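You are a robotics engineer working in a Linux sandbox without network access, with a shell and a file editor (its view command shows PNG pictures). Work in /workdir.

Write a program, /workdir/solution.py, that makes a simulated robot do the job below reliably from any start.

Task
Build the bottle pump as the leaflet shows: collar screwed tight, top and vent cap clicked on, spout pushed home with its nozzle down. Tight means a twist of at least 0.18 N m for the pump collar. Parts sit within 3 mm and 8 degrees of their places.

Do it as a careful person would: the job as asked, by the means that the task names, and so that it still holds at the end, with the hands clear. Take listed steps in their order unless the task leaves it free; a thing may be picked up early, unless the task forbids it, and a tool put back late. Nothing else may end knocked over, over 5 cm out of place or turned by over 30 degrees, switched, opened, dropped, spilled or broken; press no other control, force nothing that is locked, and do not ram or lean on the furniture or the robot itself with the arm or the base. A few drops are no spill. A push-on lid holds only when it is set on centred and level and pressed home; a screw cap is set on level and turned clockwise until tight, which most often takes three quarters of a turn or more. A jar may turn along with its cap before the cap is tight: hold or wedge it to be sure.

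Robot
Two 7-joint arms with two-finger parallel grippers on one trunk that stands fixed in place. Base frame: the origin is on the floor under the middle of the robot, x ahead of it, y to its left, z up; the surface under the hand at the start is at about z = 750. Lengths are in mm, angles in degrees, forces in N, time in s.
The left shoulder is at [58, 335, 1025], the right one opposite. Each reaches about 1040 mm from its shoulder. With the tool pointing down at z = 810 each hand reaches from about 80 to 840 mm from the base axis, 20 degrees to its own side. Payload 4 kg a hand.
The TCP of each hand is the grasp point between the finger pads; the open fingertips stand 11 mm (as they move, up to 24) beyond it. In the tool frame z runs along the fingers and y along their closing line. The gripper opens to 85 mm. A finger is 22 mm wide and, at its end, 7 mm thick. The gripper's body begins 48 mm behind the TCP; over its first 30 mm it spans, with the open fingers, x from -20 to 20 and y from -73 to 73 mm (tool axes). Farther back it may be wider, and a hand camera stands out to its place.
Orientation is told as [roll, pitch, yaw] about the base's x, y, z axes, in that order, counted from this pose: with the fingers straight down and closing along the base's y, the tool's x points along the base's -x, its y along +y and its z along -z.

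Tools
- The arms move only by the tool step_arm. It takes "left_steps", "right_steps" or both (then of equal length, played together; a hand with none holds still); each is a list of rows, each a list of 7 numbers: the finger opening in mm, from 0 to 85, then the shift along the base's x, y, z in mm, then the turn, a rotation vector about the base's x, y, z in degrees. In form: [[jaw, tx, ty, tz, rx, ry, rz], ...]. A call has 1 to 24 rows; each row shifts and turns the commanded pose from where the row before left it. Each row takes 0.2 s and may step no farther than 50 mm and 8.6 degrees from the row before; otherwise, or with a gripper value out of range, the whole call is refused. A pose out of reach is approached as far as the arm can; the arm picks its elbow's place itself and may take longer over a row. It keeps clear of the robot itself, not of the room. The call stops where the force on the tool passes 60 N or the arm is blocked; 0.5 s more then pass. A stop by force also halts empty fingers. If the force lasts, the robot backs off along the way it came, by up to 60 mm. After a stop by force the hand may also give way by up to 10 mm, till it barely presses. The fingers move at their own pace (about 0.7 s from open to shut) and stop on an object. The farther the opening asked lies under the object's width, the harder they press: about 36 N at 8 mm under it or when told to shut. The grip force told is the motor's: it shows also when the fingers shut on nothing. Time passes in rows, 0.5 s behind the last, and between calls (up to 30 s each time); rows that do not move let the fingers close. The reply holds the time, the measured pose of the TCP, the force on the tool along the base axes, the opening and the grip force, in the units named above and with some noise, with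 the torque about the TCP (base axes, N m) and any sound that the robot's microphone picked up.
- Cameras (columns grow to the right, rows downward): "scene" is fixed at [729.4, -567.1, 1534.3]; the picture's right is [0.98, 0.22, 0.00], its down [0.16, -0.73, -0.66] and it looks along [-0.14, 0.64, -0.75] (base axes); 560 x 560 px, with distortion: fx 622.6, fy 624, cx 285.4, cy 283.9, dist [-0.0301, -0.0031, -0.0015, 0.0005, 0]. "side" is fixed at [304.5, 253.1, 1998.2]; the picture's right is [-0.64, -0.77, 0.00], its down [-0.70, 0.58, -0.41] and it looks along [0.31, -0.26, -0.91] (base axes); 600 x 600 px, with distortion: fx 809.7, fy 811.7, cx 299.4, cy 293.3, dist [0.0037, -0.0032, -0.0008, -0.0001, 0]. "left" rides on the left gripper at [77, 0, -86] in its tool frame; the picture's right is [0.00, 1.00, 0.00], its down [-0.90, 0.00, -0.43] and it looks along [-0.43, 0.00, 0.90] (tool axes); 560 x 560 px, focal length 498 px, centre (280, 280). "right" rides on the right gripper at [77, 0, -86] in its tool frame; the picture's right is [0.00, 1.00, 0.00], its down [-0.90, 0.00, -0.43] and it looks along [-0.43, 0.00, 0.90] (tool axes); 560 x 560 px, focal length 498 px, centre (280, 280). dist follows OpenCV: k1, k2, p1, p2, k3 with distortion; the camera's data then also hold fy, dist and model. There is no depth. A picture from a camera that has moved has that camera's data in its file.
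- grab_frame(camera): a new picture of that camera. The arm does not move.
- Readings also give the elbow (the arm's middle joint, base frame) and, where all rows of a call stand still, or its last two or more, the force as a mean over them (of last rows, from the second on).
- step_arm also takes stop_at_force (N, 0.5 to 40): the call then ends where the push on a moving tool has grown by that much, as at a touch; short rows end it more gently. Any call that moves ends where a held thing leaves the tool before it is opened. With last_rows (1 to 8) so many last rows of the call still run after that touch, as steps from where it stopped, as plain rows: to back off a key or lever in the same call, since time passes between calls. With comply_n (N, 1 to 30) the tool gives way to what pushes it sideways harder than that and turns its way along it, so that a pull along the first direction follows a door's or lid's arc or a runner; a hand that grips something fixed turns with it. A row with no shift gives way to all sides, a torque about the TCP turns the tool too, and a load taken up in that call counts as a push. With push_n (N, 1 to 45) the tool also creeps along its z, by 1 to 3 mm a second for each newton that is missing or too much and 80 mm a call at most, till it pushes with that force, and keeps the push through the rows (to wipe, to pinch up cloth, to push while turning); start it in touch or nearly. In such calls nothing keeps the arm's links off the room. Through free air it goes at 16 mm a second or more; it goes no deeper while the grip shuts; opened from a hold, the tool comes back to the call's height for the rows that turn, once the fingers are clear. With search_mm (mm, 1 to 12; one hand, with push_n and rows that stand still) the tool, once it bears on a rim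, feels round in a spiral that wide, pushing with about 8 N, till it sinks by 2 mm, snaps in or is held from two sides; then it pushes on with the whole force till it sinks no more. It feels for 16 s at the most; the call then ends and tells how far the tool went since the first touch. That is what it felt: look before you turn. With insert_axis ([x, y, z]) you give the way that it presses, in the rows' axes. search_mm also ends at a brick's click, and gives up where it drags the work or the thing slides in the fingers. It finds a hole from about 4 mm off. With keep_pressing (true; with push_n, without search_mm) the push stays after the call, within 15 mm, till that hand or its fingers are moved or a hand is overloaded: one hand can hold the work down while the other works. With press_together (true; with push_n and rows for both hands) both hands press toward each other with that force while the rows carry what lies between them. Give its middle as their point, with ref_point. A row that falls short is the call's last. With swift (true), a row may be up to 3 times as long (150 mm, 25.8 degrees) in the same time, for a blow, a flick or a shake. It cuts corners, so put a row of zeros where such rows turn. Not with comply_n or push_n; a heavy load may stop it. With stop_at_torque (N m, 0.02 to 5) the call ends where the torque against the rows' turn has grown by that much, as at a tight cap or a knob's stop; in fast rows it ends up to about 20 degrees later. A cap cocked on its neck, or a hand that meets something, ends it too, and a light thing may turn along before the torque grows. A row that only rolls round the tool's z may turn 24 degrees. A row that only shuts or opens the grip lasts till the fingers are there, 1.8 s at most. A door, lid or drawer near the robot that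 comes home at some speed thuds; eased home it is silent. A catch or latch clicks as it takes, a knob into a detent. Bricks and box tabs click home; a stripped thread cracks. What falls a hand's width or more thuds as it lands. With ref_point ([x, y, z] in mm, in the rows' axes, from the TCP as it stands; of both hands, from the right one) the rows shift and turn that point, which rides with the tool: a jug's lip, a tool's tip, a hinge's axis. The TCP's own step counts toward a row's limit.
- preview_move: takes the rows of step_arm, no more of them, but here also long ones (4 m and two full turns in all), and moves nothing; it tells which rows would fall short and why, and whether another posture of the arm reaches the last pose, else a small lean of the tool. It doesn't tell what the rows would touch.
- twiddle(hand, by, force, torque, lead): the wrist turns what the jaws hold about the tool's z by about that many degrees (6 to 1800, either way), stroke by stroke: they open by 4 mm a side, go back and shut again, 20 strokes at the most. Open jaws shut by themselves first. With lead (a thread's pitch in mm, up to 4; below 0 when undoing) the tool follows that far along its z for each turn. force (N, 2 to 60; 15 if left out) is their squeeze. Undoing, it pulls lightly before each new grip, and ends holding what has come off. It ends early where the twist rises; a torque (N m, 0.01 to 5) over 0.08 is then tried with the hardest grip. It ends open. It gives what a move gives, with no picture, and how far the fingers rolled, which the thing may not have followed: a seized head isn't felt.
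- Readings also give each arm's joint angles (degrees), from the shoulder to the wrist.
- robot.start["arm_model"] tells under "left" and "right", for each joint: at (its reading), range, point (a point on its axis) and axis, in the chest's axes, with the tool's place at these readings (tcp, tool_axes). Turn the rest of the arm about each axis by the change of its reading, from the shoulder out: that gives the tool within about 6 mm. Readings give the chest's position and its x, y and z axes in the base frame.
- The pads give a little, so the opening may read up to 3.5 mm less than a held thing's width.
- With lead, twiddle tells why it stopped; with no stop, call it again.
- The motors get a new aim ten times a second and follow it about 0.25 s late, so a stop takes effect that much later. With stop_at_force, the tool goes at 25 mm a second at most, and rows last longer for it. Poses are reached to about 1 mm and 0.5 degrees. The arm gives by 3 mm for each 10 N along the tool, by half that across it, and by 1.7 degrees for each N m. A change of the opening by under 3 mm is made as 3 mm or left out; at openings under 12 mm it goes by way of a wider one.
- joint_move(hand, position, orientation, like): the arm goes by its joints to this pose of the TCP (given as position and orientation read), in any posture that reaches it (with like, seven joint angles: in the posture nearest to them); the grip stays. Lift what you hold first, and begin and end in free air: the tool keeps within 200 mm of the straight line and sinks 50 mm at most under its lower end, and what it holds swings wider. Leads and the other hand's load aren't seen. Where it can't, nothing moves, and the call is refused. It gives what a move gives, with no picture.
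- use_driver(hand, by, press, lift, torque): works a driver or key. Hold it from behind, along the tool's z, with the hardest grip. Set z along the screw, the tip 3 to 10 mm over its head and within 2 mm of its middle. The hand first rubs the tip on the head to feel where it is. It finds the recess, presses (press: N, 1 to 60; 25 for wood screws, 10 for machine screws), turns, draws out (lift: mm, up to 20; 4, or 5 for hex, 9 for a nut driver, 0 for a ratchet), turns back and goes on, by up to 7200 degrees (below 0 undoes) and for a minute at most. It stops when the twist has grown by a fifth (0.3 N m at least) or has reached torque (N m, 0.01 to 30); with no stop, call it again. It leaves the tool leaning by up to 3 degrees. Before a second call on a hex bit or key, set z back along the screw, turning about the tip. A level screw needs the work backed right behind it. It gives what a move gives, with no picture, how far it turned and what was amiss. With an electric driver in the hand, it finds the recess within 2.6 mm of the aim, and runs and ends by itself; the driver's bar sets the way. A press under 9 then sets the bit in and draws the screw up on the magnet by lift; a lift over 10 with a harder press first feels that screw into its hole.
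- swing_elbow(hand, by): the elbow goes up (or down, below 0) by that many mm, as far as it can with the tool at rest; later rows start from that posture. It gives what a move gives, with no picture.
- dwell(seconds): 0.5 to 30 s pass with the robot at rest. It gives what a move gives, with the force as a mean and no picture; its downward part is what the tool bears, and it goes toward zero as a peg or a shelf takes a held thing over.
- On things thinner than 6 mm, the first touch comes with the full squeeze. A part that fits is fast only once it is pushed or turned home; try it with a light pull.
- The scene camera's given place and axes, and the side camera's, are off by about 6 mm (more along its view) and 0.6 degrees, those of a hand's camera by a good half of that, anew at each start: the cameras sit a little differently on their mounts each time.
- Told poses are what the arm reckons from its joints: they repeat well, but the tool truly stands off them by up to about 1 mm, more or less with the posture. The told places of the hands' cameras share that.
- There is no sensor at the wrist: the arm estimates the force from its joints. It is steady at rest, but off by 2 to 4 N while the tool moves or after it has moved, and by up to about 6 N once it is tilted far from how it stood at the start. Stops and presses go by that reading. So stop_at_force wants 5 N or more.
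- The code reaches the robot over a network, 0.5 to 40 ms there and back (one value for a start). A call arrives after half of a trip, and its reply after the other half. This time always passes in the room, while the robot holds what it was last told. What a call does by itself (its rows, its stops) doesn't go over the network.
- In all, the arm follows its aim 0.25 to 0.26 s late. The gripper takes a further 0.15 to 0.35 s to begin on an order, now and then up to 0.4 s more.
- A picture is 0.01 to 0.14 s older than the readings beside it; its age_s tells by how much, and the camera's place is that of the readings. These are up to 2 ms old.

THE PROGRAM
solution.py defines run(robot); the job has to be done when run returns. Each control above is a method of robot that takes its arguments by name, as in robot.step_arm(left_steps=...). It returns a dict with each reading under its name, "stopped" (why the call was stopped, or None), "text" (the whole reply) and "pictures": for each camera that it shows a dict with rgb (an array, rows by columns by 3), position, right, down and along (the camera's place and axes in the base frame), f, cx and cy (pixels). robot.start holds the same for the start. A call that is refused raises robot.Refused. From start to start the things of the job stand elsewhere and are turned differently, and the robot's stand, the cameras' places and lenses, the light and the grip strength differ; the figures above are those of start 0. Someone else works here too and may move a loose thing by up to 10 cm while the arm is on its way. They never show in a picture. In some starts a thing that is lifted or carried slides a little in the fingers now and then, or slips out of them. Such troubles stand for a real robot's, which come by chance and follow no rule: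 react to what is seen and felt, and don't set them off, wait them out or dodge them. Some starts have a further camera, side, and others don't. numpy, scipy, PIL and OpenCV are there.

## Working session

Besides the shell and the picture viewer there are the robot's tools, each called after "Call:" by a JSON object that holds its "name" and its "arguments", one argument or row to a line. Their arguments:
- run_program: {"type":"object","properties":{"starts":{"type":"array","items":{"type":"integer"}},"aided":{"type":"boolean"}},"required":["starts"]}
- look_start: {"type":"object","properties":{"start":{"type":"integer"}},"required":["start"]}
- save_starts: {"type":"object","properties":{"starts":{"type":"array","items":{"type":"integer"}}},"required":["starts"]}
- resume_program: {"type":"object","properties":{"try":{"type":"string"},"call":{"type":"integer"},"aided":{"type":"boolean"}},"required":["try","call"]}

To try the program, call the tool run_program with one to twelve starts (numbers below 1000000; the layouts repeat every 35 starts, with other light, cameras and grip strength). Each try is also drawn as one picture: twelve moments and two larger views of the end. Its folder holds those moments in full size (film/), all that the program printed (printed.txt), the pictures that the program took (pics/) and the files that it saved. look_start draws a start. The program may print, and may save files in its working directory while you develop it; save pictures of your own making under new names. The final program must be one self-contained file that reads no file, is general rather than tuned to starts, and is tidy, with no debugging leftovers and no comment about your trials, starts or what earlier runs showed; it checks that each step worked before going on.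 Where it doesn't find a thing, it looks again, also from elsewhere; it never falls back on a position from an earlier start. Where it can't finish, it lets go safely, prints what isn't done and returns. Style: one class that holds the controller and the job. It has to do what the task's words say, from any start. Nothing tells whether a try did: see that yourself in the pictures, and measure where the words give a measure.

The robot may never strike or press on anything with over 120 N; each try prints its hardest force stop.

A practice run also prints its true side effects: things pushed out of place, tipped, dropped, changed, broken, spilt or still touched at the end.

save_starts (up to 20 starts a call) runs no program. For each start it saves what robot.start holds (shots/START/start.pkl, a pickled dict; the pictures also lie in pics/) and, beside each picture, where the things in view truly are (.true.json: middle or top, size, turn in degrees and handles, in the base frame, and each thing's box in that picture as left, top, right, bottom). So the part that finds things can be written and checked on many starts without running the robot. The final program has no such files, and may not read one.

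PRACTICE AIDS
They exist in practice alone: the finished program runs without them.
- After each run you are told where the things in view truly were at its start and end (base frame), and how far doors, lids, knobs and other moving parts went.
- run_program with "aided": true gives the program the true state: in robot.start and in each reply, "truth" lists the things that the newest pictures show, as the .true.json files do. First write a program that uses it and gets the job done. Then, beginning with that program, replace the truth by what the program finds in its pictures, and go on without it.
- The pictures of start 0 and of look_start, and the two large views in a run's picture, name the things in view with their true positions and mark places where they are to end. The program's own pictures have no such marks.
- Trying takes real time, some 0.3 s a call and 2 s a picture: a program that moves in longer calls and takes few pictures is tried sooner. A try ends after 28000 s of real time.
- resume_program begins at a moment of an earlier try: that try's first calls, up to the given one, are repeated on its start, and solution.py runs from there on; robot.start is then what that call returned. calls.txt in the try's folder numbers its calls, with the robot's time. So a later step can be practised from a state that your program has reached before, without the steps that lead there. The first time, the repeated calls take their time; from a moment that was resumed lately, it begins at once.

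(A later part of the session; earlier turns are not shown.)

Call:
{"name": "run_program", "arguments": {
  "starts": [48,53,58,70,71,72,73,74,75,76,77,78],
  "aided": true
}}

```text
start 48: the program ran to its end; ended at 931 s after 669 calls; force stops 0; side effects: none; picture: runs/046_start48/film.png
truly, at the start (base frame, mm): pump body middle [584.0, -33.0, 801.0], turned -173.0 degrees; pump valve middle [543.0, 142.0, 771.0], turned -2.0 degrees; pump spring middle [782.0, -13.0, 770.0], turned 79.0 degrees; spring cap middle [633.0, 165.0, 763.0], turned -90.0 degrees; pump bellows middle [694.0, -39.0, 784.0], turned 101.0 degrees; pump spout middle [694.0, 103.0, 764.0], turned 175.0 degrees; vent cap middle [504.0, 186.0, 759.0], turned -118.0 degrees; pump collar middle [653.0, -245.0, 764.0], turned 134.0 degrees; pump top middle [573.0, -141.0, 767.0], turned -44.0 degrees; pump kit tray middle [638.0, -40.0, 773.0], turned -90.0 degrees
truly, at the end (base frame, mm): pump body middle [437.0, -2.0, 796.0], turned 83.0 degrees; pump valve middle [437.0, -1.0, 844.0], turned -37.0 degrees; pump spring middle [437.0, -1.0, 848.0], turned 62.0 degrees; spring cap middle [437.0, -1.0, 870.0], turned -138.0 degrees; pump bellows middle [437.0, -1.0, 863.0], turned 85.0 degrees; pump spout middle [446.0, 79.0, 794.0], turned 83.0 degrees; vent cap middle [432.0, -44.0, 817.0], turned -33.0 degrees; pump collar middle [437.0, 0.0, 840.0], turned 148.0 degrees; pump top middle [437.0, -1.0, 896.0], turned -39.0 degrees
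[62 p11 83s] TROUBLE the body did not stand still for the camera
[501 p57 690s] TROUBLE the spout has left the fingers
[549 p63 772s] TROUBLE the spout has left the fingers
[574 p67 805s] TROUBLE the spout has left the fingers
The pump is built.
calls 669 pics 78 real 1156 cpu 187

start 53: the program ran to its end; ended at 771 s after 547 calls; force stops 0; side effects: none; picture: runs/046_start53/film.png
truly, at the start (base frame, mm): pump body middle [560.0, 26.0, 801.0], turned 80.0 degrees; pump valve middle [646.0, 300.0, 771.0], turned 180.0 degrees; pump spring middle [623.0, 177.0, 775.0], turned -126.0 degrees; spring cap middle [605.0, 274.0, 763.0], turned -88.0 degrees; pump bellows middle [708.0, -44.0, 784.0], turned 117.0 degrees; pump spout middle [694.0, 239.0, 761.0], turned -8.0 degrees; vent cap middle [459.0, 282.0, 759.0], turned 176.0 degrees; pump collar middle [635.0, -147.0, 764.0], turned 48.0 degrees; pump top middle [533.0, -132.0, 767.0], turned -166.0 degrees; pump kit tray middle [617.0, 69.0, 773.0], turned -88.0 degrees
truly, at the end (base frame, mm): pump body middle [413.0, 0.0, 796.0], turned 84.0 degrees; pump valve middle [413.0, 2.0, 844.0], turned 136.0 degrees; pump spring middle [413.0, 2.0, 848.0], turned -154.0 degrees; spring cap middle [414.0, 2.0, 870.0], turned -116.0 degrees; pump bellows middle [413.0, 1.0, 863.0], turned 101.0 degrees; pump spout middle [422.0, 81.0, 794.0], turned 84.0 degrees; vent cap middle [408.0, -42.0, 817.0], turned -99.0 degrees; pump collar middle [413.0, 2.0, 840.0], turned 19.0 degrees; pump top middle [413.0, 1.0, 896.0], turned 146.0 degrees
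The pump is built.
calls 547 pics 57 real 1018 cpu 133

start 58: the program ran to its end; ended at 794 s after 575 calls; force stops 0; side effects: none; picture: runs/046_start58/film.png
truly, at the start (base frame, mm): pump body middle [608.0, -86.0, 801.0], turned 75.0 degrees; pump valve middle [651.0, 234.0, 771.0], turned -22.0 degrees; pump spring middle [715.0, 54.0, 775.0], turned 144.0 degrees; spring cap middle [833.0, 164.0, 758.0], turned -105.0 degrees; pump bellows middle [712.0, -35.0, 784.0], turned 51.0 degrees; pump spout middle [637.0, 198.0, 764.0], turned 3.0 degrees; vent cap middle [580.0, 155.0, 764.0], turned -56.0 degrees; pump collar middle [736.0, -188.0, 764.0], turned 101.0 degrees; pump top middle [628.0, -215.0, 767.0], turned -91.0 degrees; pump kit tray middle [688.0, 10.0, 773.0], turned -90.0 degrees
truly, at the end (base frame, mm): pump body middle [429.0, -1.0, 796.0], turned 84.0 degrees; pump valve middle [430.0, 1.0, 844.0], turned -56.0 degrees; pump spring middle [429.0, 1.0, 848.0], turned 122.0 degrees; spring cap middle [429.0, 1.0, 870.0], turned -133.0 degrees; pump bellows middle [429.0, 1.0, 863.0], turned 33.0 degrees; pump spout middle [438.0, 80.0, 794.0], turned 84.0 degrees; vent cap middle [425.0, -43.0, 817.0], turned 116.0 degrees; pump collar middle [430.0, 0.0, 840.0], turned 112.0 degrees; pump top middle [429.0, 1.0, 896.0], turned -108.0 degrees
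The pump is built.
calls 575 pics 59 real 1022 cpu 121

start 70: the program ran to its end; ended at 816 s after 607 calls; force stops 0; side effects: none; picture: runs/046_start70/film.png
truly, at the start (base frame, mm): pump body middle [630.0, -94.0, 801.0], turned 100.0 degrees; pump valve middle [666.0, 177.0, 771.0], turned 101.0 degrees; pump spring middle [715.0, 18.0, 775.0], turned -2.0 degrees; spring cap middle [827.0, 109.0, 758.0], turned 88.0 degrees; pump bellows middle [670.0, 110.0, 784.0], turned 15.0 degrees; pump spout middle [694.0, -22.0, 764.0], turned -10.0 degrees; vent cap middle [661.0, 4.0, 764.0], turned 154.0 degrees; pump collar middle [748.0, -195.0, 764.0], turned -90.0 degrees; pump top middle [628.0, -190.0, 767.0], turned -90.0 degrees; pump kit tray middle [688.0, 10.0, 773.0], turned -90.0 degrees
truly, at the end (base frame, mm): pump body middle [431.0, -2.0, 796.0], turned 83.0 degrees; pump valve middle [432.0, -1.0, 844.0], turned 16.0 degrees; pump spring middle [432.0, -2.0, 848.0], turned -31.0 degrees; spring cap middle [431.0, -2.0, 870.0], turned 23.0 degrees; pump bellows middle [432.0, -1.0, 863.0], turned -11.0 degrees; pump spout middle [441.0, 78.0, 794.0], turned 83.0 degrees; vent cap middle [426.0, -45.0, 817.0], turned -39.0 degrees; pump collar middle [432.0, -1.0, 840.0], turned -77.0 degrees; pump top middle [432.0, -1.0, 896.0], turned -66.0 degrees
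[173 p24 233s] TROUBLE the valve has left the fingers
The pump is built.
calls 607 pics 65 real 1040 cpu 121

start 71: the program ran to its end; ended at 809 s after 580 calls; force stops 0; side effects: none; picture: runs/046_start71/film.png
truly, at the start (base frame, mm): pump body middle [512.0, 103.0, 801.0], turned 173.0 degrees; pump valve middle [531.0, 298.0, 771.0], turned 5.0 degrees; pump spring middle [675.0, 125.0, 775.0], turned 82.0 degrees; spring cap middle [573.0, 222.0, 763.0], turned -107.0 degrees; pump bellows middle [680.0, 61.0, 784.0], turned -152.0 degrees; pump spout middle [658.0, 220.0, 781.0], turned -90.0 degrees; vent cap middle [584.0, 293.0, 764.0], turned -133.0 degrees; pump collar middle [636.0, -99.0, 764.0], turned 97.0 degrees; pump top middle [560.0, -53.0, 767.0], turned 99.0 degrees; pump kit tray middle [588.0, 60.0, 773.0], turned -90.0 degrees
truly, at the end (base frame, mm): pump body middle [372.0, -2.0, 796.0], turned 84.0 degrees; pump valve middle [372.0, 0.0, 844.0], turned -41.0 degrees; pump spring middle [372.0, -1.0, 848.0], turned 60.0 degrees; spring cap middle [372.0, 0.0, 870.0], turned -145.0 degrees; pump bellows middle [371.0, 0.0, 863.0], turned 178.0 degrees; pump spout middle [381.0, 79.0, 794.0], turned 83.0 degrees; vent cap middle [367.0, -44.0, 817.0], turned -51.0 degrees; pump collar middle [372.0, 0.0, 840.0], turned 118.0 degrees; pump top middle [371.0, 0.0, 896.0], turned 93.0 degrees
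[489 p52 687s] TROUBLE the spout has left the fingers
The pump is built.
calls 580 pics 63 real 1057 cpu 128

start 72: the program ran to its end; ended at 737 s after 541 calls; force stops 0; side effects: none; picture: runs/046_start72/film.png
truly, at the start (base frame, mm): pump body middle [581.0, -53.0, 801.0], turned 49.0 degrees; pump valve middle [594.0, 113.0, 771.0], turned -25.0 degrees; pump spring middle [726.0, 16.0, 775.0], turned -93.0 degrees; spring cap middle [690.0, 230.0, 763.0], turned 156.0 degrees; pump bellows middle [669.0, 155.0, 784.0], turned -62.0 degrees; pump spout middle [791.0, 235.0, 760.0], turned -117.0 degrees; vent cap middle [506.0, 49.0, 759.0], turned -20.0 degrees; pump collar middle [697.0, -213.0, 764.0], turned -163.0 degrees; pump top middle [565.0, -173.0, 767.0], turned -47.0 degrees; pump kit tray middle [662.0, 10.0, 773.0], turned -92.0 degrees
truly, at the end (base frame, mm): pump body middle [431.0, -1.0, 796.0], turned 86.0 degrees; pump valve middle [432.0, 0.0, 844.0], turned -50.0 degrees; pump spring middle [432.0, 0.0, 848.0], turned -100.0 degrees; spring cap middle [432.0, 0.0, 870.0], turned 91.0 degrees; pump bellows middle [432.0, 0.0, 863.0], turned -85.0 degrees; pump spout middle [437.0, 80.0, 794.0], turned 86.0 degrees; vent cap middle [428.0, -44.0, 817.0], turned 97.0 degrees; pump collar middle [431.0, 0.0, 840.0], turned 178.0 degrees; pump top middle [432.0, 0.0, 896.0], turned -22.0 degrees
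The pump is built.
calls 541 pics 57 real 964 cpu 112

start 73: the program ran to its end; ended at 870 s after 611 calls; force stops 0; side effects: none; picture: runs/046_start73/film.png
truly, at the start (base frame, mm): pump body middle [551.0, 54.0, 801.0], turned -166.0 degrees; pump valve middle [454.0, 202.0, 766.0], turned -110.0 degrees; pump spring middle [644.0, 43.0, 775.0], turned 157.0 degrees; spring cap middle [731.0, 90.0, 758.0], turned -44.0 degrees; pump bellows middle [658.0, -40.0, 784.0], turned -90.0 degrees; pump spout middle [689.0, 169.0, 768.0], turned 172.0 degrees; vent cap middle [459.0, -25.0, 759.0], turned -69.0 degrees; pump collar middle [634.0, -124.0, 764.0], turned 87.0 degrees; pump top middle [507.0, -105.0, 767.0], turned -87.0 degrees; pump kit tray middle [588.0, 60.0, 773.0], turned -90.0 degrees
truly, at the end (base frame, mm): pump body middle [367.0, 0.0, 796.0], turned 83.0 degrees; pump valve middle [367.0, 1.0, 844.0], turned -147.0 degrees; pump spring middle [367.0, 1.0, 848.0], turned 177.0 degrees; spring cap middle [367.0, 2.0, 870.0], turned -79.0 degrees; pump bellows middle [367.0, 2.0, 863.0], turned -89.0 degrees; pump spout middle [376.0, 80.0, 794.0], turned 83.0 degrees; vent cap middle [362.0, -42.0, 817.0], turned 15.0 degrees; pump collar middle [367.0, 1.0, 840.0], turned 67.0 degrees; pump top middle [367.0, 2.0, 896.0], turned -102.0 degrees
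[208 p30 278s] TROUBLE the spring has left the fingers
The pump is built.
calls 611 pics 66 real 1113 cpu 164

start 74: the program ran to its end; ended at 931 s after 662 calls; force stops 0; side effects: none; picture: runs/046_start74/film.png
truly, at the start (base frame, mm): pump body middle [632.0, 34.0, 801.0], turned -5.0 degrees; pump valve middle [643.0, 333.0, 766.0], turned 9.0 degrees; pump spring middle [690.0, 177.0, 775.0], turned -112.0 degrees; spring cap middle [764.0, 103.0, 763.0], turned -115.0 degrees; pump bellows middle [775.0, -19.0, 784.0], turned 49.0 degrees; pump spout middle [789.0, 275.0, 770.0], turned -98.0 degrees; vent cap middle [646.0, 268.0, 764.0], turned 21.0 degrees; pump collar middle [751.0, -112.0, 764.0], turned 34.0 degrees; pump top middle [636.0, -101.0, 767.0], turned -55.0 degrees; pump kit tray middle [696.0, 28.0, 773.0], turned -81.0 degrees
truly, at the end (base frame, mm): pump body middle [432.0, -2.0, 796.0], turned 82.0 degrees; pump valve middle [433.0, -1.0, 844.0], turned -35.0 degrees; pump spring middle [433.0, -1.0, 848.0], turned -141.0 degrees; spring cap middle [433.0, -1.0, 870.0], turned -121.0 degrees; pump bellows middle [433.0, -1.0, 863.0], turned 20.0 degrees; pump spout middle [444.0, 78.0, 794.0], turned 82.0 degrees; vent cap middle [426.0, -44.0, 817.0], turned 179.0 degrees; pump collar middle [433.0, -1.0, 840.0], turned 38.0 degrees; pump top middle [433.0, -1.0, 896.0], turned -37.0 degrees
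[270 p36 335s] TROUBLE the bellows has left the fingers
[567 p61 806s] TROUBLE the spout has left the fingers
The pump is built.
calls 662 pics 72 real 1183 cpu 203

start 75: the program ran to its end; ended at 364 s after 401 calls; force stops 0; side effects: none; picture: runs/046_start75/film.png
truly, at the start (base frame, mm): pump body middle [642.0, 77.0, 801.0], turned -24.0 degrees; pump valve middle [630.0, 243.0, 771.0], turned 80.0 degrees; pump spring middle [847.0, 188.0, 770.0], turned 74.0 degrees; spring cap middle [681.0, 229.0, 763.0], turned -61.0 degrees; pump bellows middle [757.0, 109.0, 784.0], turned 170.0 degrees; pump spout middle [758.0, 270.0, 781.0], turned -90.0 degrees; vent cap middle [581.0, 182.0, 764.0], turned -137.0 degrees; pump collar middle [719.0, -66.0, 764.0], turned 155.0 degrees; pump top middle [609.0, -119.0, 767.0], turned -32.0 degrees
truly, at the end (base frame, mm): pump body middle [431.0, 0.0, 796.0], turned 86.0 degrees; pump valve middle [431.0, 2.0, 844.0], turned 56.0 degrees; pump spring middle [847.0, 188.0, 770.0], turned 74.0 degrees; spring cap middle [681.0, 229.0, 763.0], turned -61.0 degrees; pump bellows middle [757.0, 109.0, 784.0], turned 170.0 degrees; pump spout middle [758.0, 270.0, 781.0], turned -90.0 degrees; vent cap middle [428.0, -42.0, 817.0], turned -48.0 degrees; pump collar middle [719.0, -66.0, 764.0], turned 155.0 degrees; pump top middle [609.0, -119.0, 767.0], turned -32.0 degrees
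[249 p38 306s] TROUBLE the left arm has no way to where it is needed
[265 p39 309s] TROUBLE the left arm has no way to where it is needed
[281 p40 312s] TROUBLE the left arm has no way to where it is needed
[299 p41 323s] TROUBLE the left arm has no way to where it is needed
[315 p42 326s] TROUBLE the left arm has no way to where it is needed
[331 p43 330s] TROUBLE the left arm has no way to where it is needed
[349 p44 341s] TROUBLE the left arm has no way to where it is needed
[365 p45 344s] TROUBLE the left arm has no way to where it is needed
[381 p46 347s] TROUBLE the left arm has no way to where it is needed
[399 p47 358s] TROUBLE the left arm has no way to where it is needed
Stopped because the left arm has no way to where it is needed. Not done: put the spring in; put the spring cap on; put the bellows on; put the collar on; screw the collar tight; click the top on; push the spout home, nozzle down.
calls 401 pics 47 real 500 cpu 77

start 76: the program ran to its end; ended at 769 s after 575 calls; force stops 0; side effects: none; picture: runs/046_start76/film.png
truly, at the start (base frame, mm): pump body middle [544.0, -17.0, 801.0], turned -166.0 degrees; pump valve middle [662.0, 275.0, 771.0], turned 56.0 degrees; pump spring middle [676.0, 213.0, 775.0], turned -157.0 degrees; spring cap middle [607.0, 210.0, 763.0], turned -72.0 degrees; pump bellows middle [598.0, -103.0, 784.0], turned -88.0 degrees; pump spout middle [659.0, 89.0, 769.0], turned -50.0 degrees; vent cap middle [521.0, 55.0, 764.0], turned 69.0 degrees; pump collar middle [658.0, -182.0, 764.0], turned 21.0 degrees; pump top middle [552.0, -181.0, 767.0], turned -46.0 degrees; pump kit tray middle [579.0, 29.0, 773.0], turned -90.0 degrees
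truly, at the end (base frame, mm): pump body middle [376.0, 0.0, 796.0], turned 84.0 degrees; pump valve middle [377.0, 2.0, 844.0], turned 6.0 degrees; pump spring middle [376.0, 2.0, 848.0], turned 166.0 degrees; spring cap middle [376.0, 3.0, 870.0], turned -116.0 degrees; pump bellows middle [376.0, 2.0, 863.0], turned -95.0 degrees; pump spout middle [384.0, 81.0, 794.0], turned 84.0 degrees; vent cap middle [372.0, -42.0, 817.0], turned -173.0 degrees; pump collar middle [376.0, 2.0, 840.0], turned 13.0 degrees; pump top middle [376.0, 2.0, 896.0], turned -2.0 degrees
The pump is built.
calls 575 pics 59 real 992 cpu 112

start 77: the program ran to its end; ended at 1038 s after 737 calls; force stops 0; side effects: none; picture: runs/046_start77/film.png
truly, at the start (base frame, mm): pump body middle [551.0, 71.0, 801.0], turned -95.0 degrees; pump valve middle [567.0, 145.0, 771.0], turned 47.0 degrees; pump spring middle [595.0, 224.0, 775.0], turned -136.0 degrees; spring cap middle [685.0, 62.0, 764.0], turned -132.0 degrees; pump bellows middle [656.0, 1.0, 784.0], turned 80.0 degrees; pump spout middle [636.0, 189.0, 764.0], turned -27.0 degrees; vent cap middle [506.0, 363.0, 759.0], turned 43.0 degrees; pump collar middle [606.0, -78.0, 764.0], turned -38.0 degrees; pump top middle [513.0, -28.0, 767.0], turned 109.0 degrees; pump kit tray middle [581.0, 67.0, 773.0], turned -95.0 degrees; pump leaflet middle [866.0, 177.0, 883.0], turned -91.0 degrees
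truly, at the end (base frame, mm): pump body middle [368.0, -1.0, 796.0], turned 76.0 degrees; pump valve middle [368.0, 1.0, 844.0], turned 14.0 degrees; pump spring middle [368.0, 1.0, 848.0], turned 116.0 degrees; spring cap middle [368.0, 0.0, 870.0], turned -180.0 degrees; pump bellows middle [368.0, 1.0, 863.0], turned 32.0 degrees; pump spout middle [388.0, 78.0, 794.0], turned 76.0 degrees; vent cap middle [357.0, -42.0, 817.0], turned 57.0 degrees; pump collar middle [368.0, 1.0, 840.0], turned -62.0 degrees; pump top middle [368.0, 1.0, 896.0], turned 106.0 degrees
[244 p33 310s] TROUBLE the spring cap has left the fingers
[275 p38 375s] TROUBLE the spring cap has left the fingers
[354 p49 465s] TROUBLE the left arm has no way to where it is needed
[360 p49 465s] TROUBLE the left arm has no way to where it is needed
[366 p49 465s] TROUBLE the left arm has no way to where it is needed
[607 p68 851s] TROUBLE the spout has left the fingers
[640 p73 898s] TROUBLE the right arm has no way to where it is needed
[646 p74 903s] TROUBLE the right arm has no way to where it is needed
[678 p77 956s] TROUBLE the right arm has no way to where it is needed
The pump is built.
calls 737 pics 83 real 1235 cpu 238

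start 78: the program ran to its end; ended at 740 s after 544 calls; force stops 0; side effects: none; picture: runs/046_start78/film.png
truly, at the start (base frame, mm): pump body middle [622.0, 118.0, 801.0], turned -71.0 degrees; pump valve middle [659.0, 298.0, 771.0], turned 169.0 degrees; pump spring middle [709.0, 383.0, 775.0], turned -150.0 degrees; spring cap middle [792.0, 194.0, 764.0], turned 137.0 degrees; pump bellows middle [726.0, 178.0, 784.0], turned 110.0 degrees; pump spout middle [809.0, 287.0, 761.0], turned -64.0 degrees; vent cap middle [660.0, 248.0, 764.0], turned 177.0 degrees; pump collar middle [770.0, -47.0, 764.0], turned 127.0 degrees; pump top middle [650.0, -40.0, 767.0], turned -94.0 degrees; pump kit tray middle [688.0, 160.0, 773.0], turned -90.0 degrees
truly, at the end (base frame, mm): pump body middle [429.0, -1.0, 796.0], turned 83.0 degrees; pump valve middle [429.0, 1.0, 844.0], turned 119.0 degrees; pump spring middle [429.0, 1.0, 848.0], turned 164.0 degrees; spring cap middle [430.0, 1.0, 870.0], turned 81.0 degrees; pump bellows middle [429.0, 1.0, 863.0], turned 85.0 degrees; pump spout middle [439.0, 80.0, 794.0], turned 83.0 degrees; vent cap middle [424.0, -43.0, 817.0], turned -88.0 degrees; pump collar middle [429.0, 1.0, 840.0], turned 158.0 degrees; pump top middle [429.0, 1.0, 896.0], turned -104.0 degrees
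The pump is built.
calls 544 pics 57 real 943 cpu 103
```

```bash
cd /workdir && cat lg; ./lg 046 75 'put the spring in' | head -70; ./lg 046 77 'put the spring cap' 'put the bellows' | head -90
```

```text
#!/bin/bash
# lg run start [from-pattern] : condensed log
f=$(ls -d /workdir/runs/*$1_start$2)/log.txt
sed -n "/${3:-STEP}/,/${4:-ZZZZ}/p" $f | grep -v -e 'no route' -e 'changed by as much' -e 'heard snap' -e 'torque grew' | sed 's/ \+/ /g; s/\[ /[/g' | cut -c1-150
[193 p28 256s] STEP put the spring in
[205 p31 268s] search spring 0.07 err [0.7 0.2 3.9] tilt 0/0
[217 p34 280s] search spring 0.06 err [-273.3 -318.4 3.1] tilt 0/0
[231 p37 296s] search spring 0.23 err [0.9 1.7 3.1] tilt 1/0
[237 p38 306s] inspect spring 0.26 err [1.5 -0.2 1.1] tilt 2/0
[249 p38 306s] TROUBLE the left arm has no way to where it is needed
[253 p39 309s] inspect spring 0.24 err [1. -0.2 0.4] tilt 0/0
[265 p39 309s] TROUBLE the left arm has no way to where it is needed
[269 p40 312s] inspect spring 0.27 err [1.1 0.3 0.5] tilt 0/0
[281 p40 312s] TROUBLE the left arm has no way to where it is needed
[287 p41 323s] inspect spring 0.25 err [1.5 -0.3 2.7] tilt 2/0
[299 p41 323s] TROUBLE the left arm has no way to where it is needed
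[303 p42 326s] inspect spring 0.25 err [1.8 0. 1.1] tilt 2/0
[315 p42 326s] TROUBLE the left arm has no way to where it is needed
[319 p43 330s] inspect spring 0.26 err [1.6 0.1 1.2] tilt 2/0
[331 p43 330s] TROUBLE the left arm has no way to where it is needed
[337 p44 341s] inspect spring 0.23 err [0.9 -0. 0.6] tilt 0/0
[349 p44 341s] TROUBLE the left arm has no way to where it is needed
[353 p45 344s] inspect spring 0.24 err [1.8 0.1 2.4] tilt 2/0
[365 p45 344s] TROUBLE the left arm has no way to where it is needed
[369 p46 347s] inspect spring 0.24 err [1.2 0.2 1.4] tilt 1/0
[381 p46 347s] TROUBLE the left arm has no way to where it is needed
[387 p47 358s] inspect spring 0.28 err [1.6 0.3 0.8] tilt 2/0
[399 p47 358s] TROUBLE the left arm has no way to where it is needed
[226 p31 278s] STEP put the spring cap on
[227 p31 278s] choose left cost 2.1 gap 4.3 yaw -150 tilt 12
[231 p32 289s] inspect spring cap 0.58 err [-1.3 0.8 0.9] tilt 5/5
[235 p33 291s] inspect spring cap 0.39 err [0.1 0.9 2.7] tilt 7/5
[235 p33 291s] flat spring cap 0.62 0.61 beyond -18 err [-1.6 0. -1. ] tilt 0/5
[235 p33 291s] both spring cap err [-1.6 0. -1. ] tilt 0/5
[236 p33 291s] choose left cost 3.3 gap 5.1 yaw -150 tilt 8
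[240 p33 303s] grip spring cap 30.40 22.90 short -0.0
[242 p33 304s] choose left cost 0.0 gap 3.2 yaw 136 tilt 8
[244 p33 310s] stop stopped in row 24 (left hand): the held thing left the tool; the commanded pose is now the measured one
[244 p33 310s] TROUBLE the spring cap has left the fingers
[252 p35 316s] search spring cap 0.38 err [-0.7 -0.3 0.2] tilt 180/180
[256 p36 320s] inspect spring cap 0.50 err [-0.9 0.4 2.3] tilt 180/180
[260 p37 326s] inspect spring cap 0.39 err [-0.8 0.3 0.4] tilt 179/180
[260 p37 326s] both spring cap err [-0.8 0.3 0.4] tilt 179/180
[261 p37 326s] choose left cost 11.0 gap 2.7 yaw -167 tilt 45
[269 p37 365s] grip spring cap 29.70 23.20 short 0.8
[272 p38 366s] reverse spring cap 0.84 0.61
[272 p38 366s] load spring cap 0.84 [-0.4 -1. -0.2] err [-1.2 0.7 1. ] tilt 179/179
[273 p38 366s] choose left cost 42.1 gap 2.8 yaw 105 tilt 46
[275 p38 375s] stop stopped in row 24 (left hand): the held thing left the tool; the commanded pose is now the measured one
[275 p38 375s] TROUBLE the spring cap has left the fingers
[283 p40 381s] search spring cap 0.43 err [-1.6 0.1 0.2] tilt 91/90
[288 p41 389s] inspect spring cap 0.54 err [-1.2 0.4 0.2] tilt 90/90
[292 p42 394s] inspect spring cap 0.50 err [-1.2 0.4 1. ] tilt 90/90
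[292 p42 394s] both spring cap err [-1.2 0.4 1. ] tilt 90/90
[293 p42 394s] choose left cost 3.6 gap 5.5 yaw 120 tilt 38
[297 p42 405s] grip spring cap 30.40 23.20 short -0.1
[300 p43 407s] reverse spring cap 0.82 0.50
[300 p43 407s] load spring cap 0.82 [0.3 0.1 -0. ] err [-0.5 -0.1 0.5] tilt 91/90
[301 p43 407s] choose left cost 4.7 gap 1.5 yaw 90 tilt 53
[304 p43 413s] laid spring cap -0.80 ([750.0, 766.0], 156.0)
[310 p44 424s] inspect spring cap 0.73 err [-0.6 1. 1.1] tilt 0/0
[314 p45 429s] inspect spring cap 0.55 err [-0.6 0.9 0.3] tilt 0/0
[314 p45 429s] flat spring cap 0.91 0.90 beyond 102 err [-0.6 0.9 0.2] tilt 0/0
[314 p45 429s] both spring cap err [-0.6 0.9 0.2] tilt 0/0
[315 p45 429s] choose left cost 1.2 gap 4.0 yaw 150 tilt 0
[320 p45 439s] grip spring cap 30.00 24.00 short 0.1
[322 p45 440s] choose left cost 2.8 gap 0.8 yaw 175 tilt 0
[326 p46 447s] reverse spring cap 0.81 0.57
[326 p46 447s] load spring cap 0.81 [0.1 -0.3 -0.4] err [-0.6 0.5 0.3] tilt 1/1
[326 p46 447s] pump body 0.79 err [-1.1 0.4 0.2] tilt 0/0
[333 p46 454s] down spring cap gap 0.5 [-0.6 -1.7 2.7] ([862.0, 878.0], -179.0)
[339 p47 458s] pump body 0.75 err [-1. 0.6 0.2] tilt 0/0
[339 p47 458s] seat spring cap 0.85 0.58 [0.1 -0.1 0.8] 0 err [-0.6 0.6 1. ] tilt 0/0
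[339 p47 458s] STEP put the bellows on
```

```bash
cd /workdir && cat src/a_geom.py src/d_find.py | sed -n 1,480p
```

```text
"""Builds the bottle pump with two arms, guided by the cameras on the hands."""
from contextlib import suppress
from functools import lru_cache, partial
from heapq import heapify, heappop, heappush
from itertools import product
from types import SimpleNamespace as Record

import cv2
import numpy as np
from scipy.optimize import least_squares
from scipy.spatial import KDTree
from scipy.spatial.transform import Rotation

X, Y, Z = np.eye(3)
DOWN = np.diag([-1.0, 1.0, -1.0])
TABLE = 750.2
WORKSPACE = ((200, -550), (1000, 650))


# ------------------------------------------------------------------ geometry

def unit(v):
    return v / (np.linalg.norm(v, axis=-1, keepdims=True) + 1e-12)


def turn(vector):
    """Rotation matrix of a rotation vector in degrees."""
    return cv2.Rodrigues(np.radians(np.asarray(vector, float)))[0]


def turn_of(R):
    return Rotation.from_matrix(R).as_rotvec(degrees=True)


def angle(a, b):
    return np.degrees(np.arccos(np.clip(unit(a) @ unit(b), -1, 1)))


def swing(a, b):
    """The least rotation that takes direction a to direction b."""
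    return turn(unit(np.cross(a, b)) * angle(a, b))


def bearing(v):
    return np.degrees(np.arctan2(v[1], v[0]))


def wrap(degrees):
    return (degrees + 180) % 360 - 180


def pose(t=(0, 0, 0), R=np.eye(3)):
    T = np.eye(4)
    T[:3, :3], T[:3, 3] = R, t
    return T


def inverse(T):
    return pose(-T[:3, :3].T @ T[:3, 3], T[:3, :3].T)


def apply(T, points):
    return np.asarray(points, float) @ T[:3, :3].T + T[:3, 3]


def shifted(T, by):
    return pose(T[:3, 3] + by, T[:3, :3])


def upright(T):
    """The pose stood straight on the table."""
    return pose(np.r_[T[:2, 3], TABLE], turn(Z * bearing(T[:3, 0])))


def tool_axes(yaw, lean=0.0, roll=0.0):
    """Fingers down and the camera toward -x, then rolled, leaned about the closing line and yawed."""
    return turn(Z * yaw) @ turn(Y * lean) @ turn(X * roll) @ DOWN


def fingertip(opening):
    """How far the fingertips stand beyond the TCP; the fingers swing on 57 mm links."""
    return np.sqrt(57.15 ** 2 - (opening / 2 - 5) ** 2) - 32.6


# ------------------------------------------------------------ finding things

TINTS = {"grey": (-0.05, 0.01), "wood": (0.05, -0.28), "orange": (0.53, -0.67), "green": (-0.68, -0.44), "blue": (-0.41, 0.49)}
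TWO_ENDED = ("vent cap", "valve", "spring cap", "bellows", "collar", "top")


def colour_map(view, colour):
    """From 0 to 1: how well each pixel suits a colour. "open" marks what the hand leaves in sight."""
    if colour not in view.maps:
        level = np.log(view.image + 8)
        tint = level[..., ::2] - level[..., 1:2]
        few, plain = tint[::8, ::8].reshape(-1, 1, 2), np.array([TINTS["grey"], TINTS["wood"]])
        cast = np.zeros(2)
        for _ in range(3):
            nearest = np.argmin(((few - cast - plain) ** 2).sum(2), 1)
            cast = np.median(few[:, 0] - plain[nearest], axis=0)
        odds = {name: np.exp(-((tint - np.float32(cast + t)) ** 2).sum(2) / 0.04) + 1e-20 for name, t in TINTS.items()}
        total = sum(odds.values())
        maps = {name: odd / total for name, odd in odds.items()}
        light = level[..., 2] - np.median(level[..., 2])
        scale = view.f / max(view.camera[2, 3] - TABLE - 40, 60)
        on_wood = cv2.morphologyEx(cv2.blur(maps["wood"], (9, 9)), cv2.MORPH_CLOSE, np.ones((int(40 * scale) * 2 + 1,) * 2))
        maps["white"] = maps["grey"] * np.clip((light + 0.5 * on_wood) / 0.45, 0, 1)
        maps["dark"] = maps["grey"] * np.clip(-light / 0.55, 0, 1)
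        disc = cv2.getStructuringElement(cv2.MORPH_ELLIPSE, (int(1.6 * scale) * 2 + 3,) * 2)
        thin = cv2.morphologyEx(level[..., 2], cv2.MORPH_CLOSE, disc) - cv2.morphologyEx(level[..., 2], cv2.MORPH_OPEN, disc)
        maps["wire"] = (maps["grey"] + maps["wood"]) * np.clip((thin - np.median(thin)) / 0.25, 0, 1)
        maps["open"] = np.ones(light.shape, np.float32)
        for boxes, T in view.blockers:
            for solid in boxes:
                corners = project(view, apply(T, solid_points(solid, 999)))
                cv2.fillConvexPoly(maps["open"], cv2.convexHull(corners.astype(np.int32)), 0)
        maps["open"] = cv2.erode(maps["open"], np.ones((25, 25)))
        view.maps.update(maps)
    return view.maps[colour]


def colour_share(view, name, T, blockers):
    """How well the picture has the part's colour where it would show at pose T."""
    points = apply(T, surface(name, 3.0)[0])
    uv = project(view, points)
    keep = in_frame(view, uv) & ~hidden(points, view.camera[:3, 3], [(SHAPES[name], T), *view.blockers, *blockers])
    return sample(colour_map(view, SHAPES[name][0].colour), uv[keep]).sum() / max(keep.sum(), 1)


def colour_layer(views, grid, colour, height):
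    """A colour map merged from several views on a level grid."""
    total, count = 0, 0
    for view in views:
        K = np.array([[view.f, 0, view.centre[0]], [0, view.f, view.centre[1]], [0, 0, 1]])
        H = K @ inverse(view.camera)[:3] @ [[grid.cell, 0, grid.low[0]], [0, grid.cell, grid.low[1]], [0, 0, height], [0, 0, 1]]
        values, seen = (cv2.warpPerspective(colour_map(view, key), H, grid.size, flags=cv2.INTER_LINEAR | cv2.WARP_INVERSE_MAP)
                        for key in (colour, "open"))
        seen *= H[2, 0] * np.arange(grid.size[0]) + H[2, 1] * np.arange(grid.size[1])[:, None] + H[2, 2] > 0
        total, count = total + values * seen, count + seen
    return total / np.maximum(count, 0.5)


def make_grid(low, high, cell):
    return Record(low=np.array(low, float), cell=cell, size=tuple(int(n) for n in (np.array(high) - low) / cell + 1))


def cells_of(grid, points):
    """Row and column indices of the points, held within the grid."""
    cells = np.clip(np.round((points[:, :2] - grid.low) / grid.cell).astype(int), 0, np.array(grid.size) - 1)
    return cells[:, 1], cells[:, 0]


def colour_kernels(points, colours, cell):
    """Seen from above: each colour, its mean height, and a kernel that weighs its patches against their surroundings."""
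    reach = (int(np.abs(points[:, :2]).max() / cell) + 6) * cell
    grid = make_grid((-reach, -reach), (reach + 0.1, reach + 0.1), cell)
    order = np.argsort(points[:, 2])
    uppermost = np.full(grid.size, -1)
    uppermost[cells_of(grid, points[order])] = order
    for colour in np.unique(colours):
        patch = (uppermost >= 0) & (colours[uppermost] == colour)
        if patch.sum() > 3:
            distance = cv2.distanceTransform(np.uint8(~patch), cv2.DIST_L2, 3)
            halo = (distance > 1.5) & (distance < 4.5)
            yield colour, points[uppermost[patch], 2].mean(), np.float32(patch / patch.sum() - halo / halo.sum())


def colour_matches(views, grid, cloud, attitudes, taken, peaks, floor=TABLE + 2):
    """(score, pose) pairs, best first, for coloured points resting on the floor in one of the attitudes.

    Nothing is looked for where there are taken points.
    """
    blocked = np.zeros(grid.size[::-1], np.uint8)
    blocked[cells_of(grid, taken)] = 1
    free = cv2.dilate(blocked, np.ones((3, 3))) == 0
    layer = lru_cache(None)(lambda colour, height: colour_layer(views, grid, colour, height))
    found = []
    for R in attitudes:
        points = cloud[0] @ R.T
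        foot = np.r_[points[:, :2].mean(0), points[:, 2].min() - floor]
        score = free * np.mean([cv2.filter2D(layer(colour, 5 * round(height / 5)), -1, kernel, borderType=cv2.BORDER_CONSTANT)
                                for colour, height, kernel in colour_kernels(points - foot, cloud[1], grid.cell)], axis=0)
        for _ in range(peaks):
            _, best, _, at = cv2.minMaxLoc(score)
            found.append((best, pose(np.r_[grid.low + grid.cell * np.array(at), 0] - foot, R)))
            cv2.circle(score, at, int(12 / grid.cell), -1, -1)
    return sorted(found, key=lambda pair: -pair[0])


def cloud_of(places, gap=2.0):
    """Surface points of the things at their places."""
    return np.vstack([np.zeros((0, 3))] + [apply(T, surface(name, gap)[0]) for name, T in places.items()])


def middle(name):
    points = surface(name)[0]
    return (points.min(0) + points.max(0)) / 2


def stands(T):
    return angle(T[:3, 2], Z) < 35


def flipped(name, T):
    """The part in the same place with its ends swapped."""
    return T @ pose(2 * middle(name)[2] * Z, turn(X * 180))


def fit_part(views, name, T, leeway, axes, pivot, blockers=()):
    """As fit, about a pivot in the base frame; the spring's wire may begin anywhere round its axis."""
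    guesses = [T @ pose(R=turn(Z * spin)) for spin in range(0, 360, 60 if name == "spring" else 360)]
    return max((fit(views, SHAPES[name], guess, leeway, axes, apply(inverse(guess), pivot), blockers) for guess in guesses),
               key=lambda pair: pair[1])


def refine(views, name, T, extras=()):
    """The pose near T of a loose part, and its support; extras are solids fitted to the part."""
    lying, axes = abs(T[2, 2]) < 0.9, T[:3, :3]
    if name == "spring":
        leeway, axes = (4, 4, 1.5, 1, 1, 60), np.eye(3)
        if lying:
            leeway, axes = (4, 4, 1.5, 60, 1, 8), turn(Z * bearing(T[:3, 2]))
    elif name == "spout":
        leeway = (4, 4, 4, 20, 4, 6)
    else:
        tilt = 8 if lying else 3
        leeway = (4, 4, 4, tilt, tilt, 2 * tilt * (name == "body"))
    return fit(views, SHAPES[name] + list(extras), T, leeway, axes, middle(name))


def settled(views, name, T, tray):
    """The part's pose near T: flat on the table or in the tray, unless the views show it leaning on the tray's edge."""
    T, support = refine(views, name, T)
    if name == "spout" or not stands(T):
        return T
    beyond = 0 if tray is None else (np.abs(apply(inverse(tray), T[:3, 3])[:2]) - SHAPES["tray"][0].high[:2]).max()
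    lift, centre = middle(name)[2] * Z, apply(T, middle(name)[2] * Z)
    sight = unit(centre - views[-1].camera[:3, 3])
    centre += sight * (TABLE + TRAY_FLOOR * (beyond < 0) + lift[2] - centre[2]) / sight[2]
    flat = pose(centre - lift, swing(T[:3, 2], Z) @ T[:3, :3])
    flat, flat_support = fit_part(views, name, flat, [2, 2, 0, 0, 0, 6], np.eye(3), centre)
    note("flat", name, support, flat_support, "beyond %.0f" % beyond, T=flat)
    return T if abs(beyond) < PARTS[name].width / 2 + 12 and support > flat_support + 0.04 else flat


def find_furniture(views):
    """The places of the tray and of the leaflet, as far as the views show them."""
    grid, places = make_grid(*WORKSPACE, 5), {}
    headings = [turn(Z * yaw) for yaw in range(-180, 0, 2)]
    score, T = colour_matches(views, grid, surface("tray", 4.5), headings, cloud_of({}), 1, TABLE)[0]
    if score > 0.4:
        T, _ = fit(views, SHAPES["tray"][1:5], T, [3, 3, 0, 0, 0, 1])
        ends = [(fit(views, SHAPES["tray"][5:], T @ end, [2, 2, 2, 0, 0, 0])[1], T @ end) for end in (pose(), pose(R=turn(Z * 180)))]
        places["tray"] = max(ends, key=lambda pair: pair[0])[1]
    strips = np.array(list(product(range(-208, 209, 4), range(-18, 19, 4), [0])), float)
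    colours = np.where(strips[:, 1] > 0, "grey", "wood")
    near_tray = np.vstack([cloud_of(places, 4.5) + (x, y, 0) for x, y in product((-20, 20), repeat=2)])
    score, T = colour_matches(views, grid, (strips, colours), headings[25:66], near_tray, 1, TABLE)[0]
    if score > 0.25:
        places["leaflet"] = fit(views, SHAPES["leaflet"], T, [3, 3, 0, 0, 0, 1])[0]
    return places


def attitudes(name, tilt=0):
    """The ways in which a part may rest: as it is laid out, or tilted from that by so many degrees."""
    round_about = [turn(Z * yaw) for yaw in range(0, 360, 10)]
    if name == "spout":
        return [R @ turn(X * roll) for R in round_about for roll in (0, 60, 95, 120, -60, -95, -120)]
    if name == "body":
        return [R @ turn(Y * 97) @ turn(Z * spin) for R in round_about for spin in (90, -90)] if tilt else round_about
    return [R @ turn(Y * tilt) for R in {0: round_about[:1], 45: round_about[::2], 90: round_about[:18]}[tilt]]


def taken_by(places, name):
    """Points of the things among which a part cannot be."""
    return cloud_of({key: T for key, T in places.items() if key not in ("tray", name)})


def candidates(views, grid, name, ways, taken, floor=TABLE + 2, extras=(), either_end=False):
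    """(merit, pose) pairs for a part that rests on the grid in one of these ways, away from the taken points."""
    matches = colour_matches(views, grid, painted_points(SHAPES[name] + list(extras)), ways, taken, 4, floor)
    for k, (score, T) in enumerate(matches[:4]):
        if k == 0 or score > 0.5 * matches[0][0]:
            for guess in [T, flipped(name, T)][:1 + either_end]:
                found, support = refine(views, name, guess, extras)
                yield np.sqrt(max(score, 0)) * support ** 2 * (0.96 if found[2, 2] < -0.7 else 1), found


def find_part(views, grid, name, ways, taken, floor=TABLE + 2):
    return max(candidates(views, grid, name, ways, taken, floor), key=lambda pair: pair[0])


def find_stray(views, grid, name, taken, extras=(), close=False):
    """The likeliest (merit, pose) of a part that may have fallen any way up, not where the views show the taken points.

    Close views also show if it leans on something; in them, a pose that explains more edges counts for more.
    """
    def rank(pair):
        edges = sum(len(visible_edges(view, SHAPES[name], pair[1])[0]) for view in views) if close else 1
        return pair[0] * np.sqrt(edges)

    for view in views:
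        uv, free = project(view, taken), np.ones_like(colour_map(view, "open"))
        free[tuple(uv[in_frame(view, uv, 0)].astype(int).T[::-1])] = 0
        view.maps["open"] *= cv2.morphologyEx(free, cv2.MORPH_OPEN, np.ones((11, 11)))
    tilts = (0,) if name == "spout" else (0, 45, 90) if close and name in TWO_ENDED else (0, 90)
    return max((pair for tilt in tilts
                for pair in candidates(views, grid, name, attitudes(name, tilt), taken, extras=extras, either_end=name in TWO_ENDED)), key=rank)


def grid_around(name, T):
    points = apply(T, surface(name)[0])
    return make_grid(points.min(0)[:2] - 25, points.max(0)[:2] + 25, 2)


def find_again(views, name, T, taken):
    """(merit, pose) of a part that is expected to rest as at T."""
    return find_part(views, grid_around(name, T), name, [T[:3, :3]], taken, apply(T, surface(name)[0])[:, 2].min())


# ------------------------------------------------------------------ planning

WRIST, NEAREST, REACH = 310, 280, 726
EYE = np.array([77.0, 0.0, -86.0])
HAND_BOXES = [box(low, high, "dark") for low, high in (((-20, -45, -80), (20, 45, -48)), ((-45, -45, -310), (45, 45, -80)),
                                                       ((58, -22, -108), (96, 22, -68)), ((0, -45, -190), (96, 45, -140)),
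                                                       ((-70, -35, -140), (0, 35, -110)))]


def part(width, tips, band, seat=(0, 0, 0), press=6, slack=3.5):
    """width: between the pads; tips: of the fingers, and band: the middle of what they can hold, above its foot;
    seat: of its foot on the body, met within slack when it is pressed down."""
    return Record(width=width, tips=tips, band=band, seat=np.array(seat, float), press=press, slack=slack)


PARTS = {
    "body": part(50, 72, 82),
    "top": part(52, 4, 8, (0, 0, 133.4), press=20, slack=1),
    "collar": part(58, 4, 8, (0, 0, 90), slack=1.5),
    "bellows": part(42, 24, 32, (0, 0, 84), press=11),
    "valve": part(14, 18, 25, (0, 0, 78)),
    "vent cap": part(16, 3, 9, PEG, press=16, slack=1),
    "spout": part(12, 0, 0),
    "spring cap": part(30, 4, 10, (0, 0, 112)),
    "spring": part(28.4, 19, 24, (0, 0, 78), slack=5),
}
SCREWED, PITCH = 81, 3
PLUG = 25
FUTILE = 100


@lru_cache(None)
def hand_points(opening):
    return np.vstack([solid_points(solid, 15) for solid in finger_shape(opening) + HAND_BOXES])


def clearance(tool, opening, points):
    """The least gap between the hand and the points or the table."""
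    q = apply(inverse(tool), points[np.abs(points - tool[:3, 3]).max(1) < 330])
    gaps = [np.linalg.norm(np.maximum(np.maximum(b.low - q, q - b.high), 0), axis=1).min(initial=99)
            for b in finger_shape(opening) + HAND_BOXES]
    return min(*gaps, apply(tool, hand_points(opening))[:, 2].min() - TABLE)


def grip_pose(tips, R, width):
    """The tool's pose with the middle of the fingertips at a point."""
    return pose(tips - R[:, 2] * fingertip(width), R)


def camera_pose(target, R, distance):
    """The tool's pose with its camera facing a point."""
    return pose(target - R @ (EYE + distance * np.array([-0.43, 0, 0.903])), R)


def standing_grasps(name, T):
    """(cost, tool pose) of grasps from above, along the part's axis or leaning from it."""
    spec, axis = PARTS[name], T[:3, 2]
    for lean in (0, 8, -8, 16, -16, 24, -24, 32, 40):
        for extra in (0, 4):
            height = spec.tips + 11 * abs(np.sin(np.radians(lean))) + extra
            for yaw in range(0, 360, 15):
                R = swing(Z, axis) @ tool_axes(yaw, lean)
                yield abs(lean) / 8 + (lean < 0) / 2 + extra / 2, grip_pose(T[:3, 3] + axis * height, R, spec.width)


def resting(name, R, spot):
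    """The pose of a part that rests on the table in attitude R, its middle over the spot."""
    return pose(np.r_[spot - (R @ middle(name))[:2], TABLE - (surface(name, 4.0)[0] @ R[2]).min()], R)


def pitched(held, pitch):
    """The attitude of a held part that is stood upright and then pitched about the fingers' closing line."""
    axis = held[:3, 2]
    across = unit(Y - axis * axis[1])
    return turn(Y * pitch) @ np.array([np.cross(across, axis), across, axis]) @ held[:3, :3]


def fallen_grasps(name, T):
    """Grasps of a part on its side or its head; all but the futile ones can set it down a quarter turn nearer to upright."""
    spec, lying, hand = PARTS[name], abs(T[2, 2]) < 0.7, hand_points(PARTS[name].width + 11)
    yaws = bearing(T[:3, 2]) + np.arange(0, 360, 180 if lying else 45)
    level = np.eye(3) if lying else swing(Z * np.sign(T[2, 2]), T[:3, 2])
    for yaw, lean in product(yaws, (-44, -38, -32, -26, -13, 0, 13, 26, 46, 52, 58, 64)):
        R = level @ tool_axes(yaw, lean)
        for depth, aside in product((2, 4, 7, 10), (0, -3, 3, -6, 6, -8, 8)):
            G = grip_pose(apply(T, Z * spec.band) + R[:, 2] * depth + R[:, 0] * aside, R, spec.width)
            if apply(G, hand)[:, 2].min() > TABLE - 1:
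                held = inverse(G) @ T
                room = max(apply(resting(name, pitched(held, pitch), (0, 0)) @ inverse(held), hand)[:, 2].min() - TABLE
                           for pitch in ([0] if lying else [90, -90]))
                yield (FUTILE if room < -1 else 1.5 * max(3 - room, 0)) + abs(aside) / 4 + (10 - depth) / 3, G


def spout_grasps(T):
    """Grasps across the tube; those near its middle, with the camera over the nozzle end, can put it in directly."""
    along = T[:3, 0]
    level = swing(unit(along * [1, 1, 0]), along)
    for flip, lean, roll in product((0, 180), (0, -10, 10, -20, 20, -30, 30), (0, 8, -8, 16, -16, 28, -28)):
        R = level @ tool_axes(bearing(along) + 180 + flip, lean, roll)
        for x, depth in product((58, 50, 68, 77, 43, 11), (11, 7, 4, 1)):
            regrasp = flip > 0 or lean > 0 or x < 50
            cost = 7 * regrasp + abs(lean) / 8 + abs(roll) / 10 + min(abs(x - 58) / 10, 2) + (11 - depth) / 3
            yield cost, grip_pose(apply(T, (x, 0, 0)) + R[:, 2] * depth, R, PARTS["spout"].width)


def pushes(name, T, others):
    """(cost, tool pose) of shut fingers beside a part, the tool's x toward free room; a part that could roll goes along its axis."""
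    points = apply(T, surface(name, 5.0)[0])
    centre, floor = apply(T, middle(name)), points[:, 2].min()
    walls = KDTree(others[others[:, 2] > floor + 7, :2])
    for yaw in range(0, 360, 15):
        way = tool_axes(yaw)[:, 0]
        gaps = np.array([walls.query((points + way * far)[:, :2], distance_upper_bound=20)[0] for far in (12, 24, 36)]).clip(0, 20)
        rolling = abs(np.cross(way, T[:3, 2])[2]) * (name != "spout")
        for height in (3, 8):
            tips = np.r_[(centre - way * (((centre - points) @ way).max() + 17))[:2], floor + height]
            yield 40 * (gaps < 2).mean() + 5 - gaps[-1].min() / 4 + 8 * rolling + height / 3 - way[0], grip_pose(tips, tool_axes(yaw), 0)


def tilt_and_twist(start, goal):
    """The turn that swings the tool to its new direction, and the twist about that direction which is then left."""
    tilt = swing(start[:3, 2], goal[:3, 2])
    return turn_of(tilt), turn_of((tilt @ start[:3, :3]).T @ goal[:3, :3])[2]


def between(start, goal, pace=40.0, long_way=False):
    """Poses along the straight line; the tool swings and twists evenly."""
    tilt, twist = tilt_and_twist(start, goal)
    twist -= long_way * 360 * np.sign(twist)
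    shift = goal[:3, 3] - start[:3, 3]
    n = int(max(np.linalg.norm(shift) / pace, (np.linalg.norm(tilt) + abs(twist)) / min(8.0, pace))) + 1
    return [pose(start[:3, 3] + shift * k, turn(tilt * k) @ start[:3, :3] @ turn(Z * twist * k)) for k in np.linspace(0, 1, n + 1)]


def steps_through(poses, pace=40.0):
    """(shift, turn) steps that lead through the poses."""
    fine = poses[:1] + [T for a, b in zip(poses, poses[1:]) if not np.allclose(a, b) for T in between(a, b, pace)[1:]]
    return [(b[:3, 3] - a[:3, 3], turn_of(b[:3, :3] @ a[:3, :3].T)) for a, b in zip(fine, fine[1:])]


def lifted(poses, carried, obstacles, low):
    """The poses raised till the carried points pass over the obstacles; if low, they also sink where there is room."""
    grid = make_grid(*WORKSPACE, 6)
    heights = np.full(grid.size[::-1], TABLE, np.float32)
    np.maximum.at(heights, cells_of(grid, obstacles), obstacles[:, 2])
    heights = cv2.dilate(heights, np.ones((7, 7)))
    heights += 12 + (heights - TABLE) / 5 if low else 18
    needs = np.array([(heights[cells_of(grid, c)] - c[:, 2]).max() for c in (apply(T, carried) for T in poses)])
    ends = [0, -1] if low else slice(None)
    needs[ends] = np.maximum(needs[ends], 0)
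    apart = np.abs(np.subtract.outer(np.arange(len(poses)), np.arange(len(poses))))
    return [shifted(T, Z * lift) for T, lift in zip(poses, (needs - apart * (25 if low else 12)).max(1))]
```

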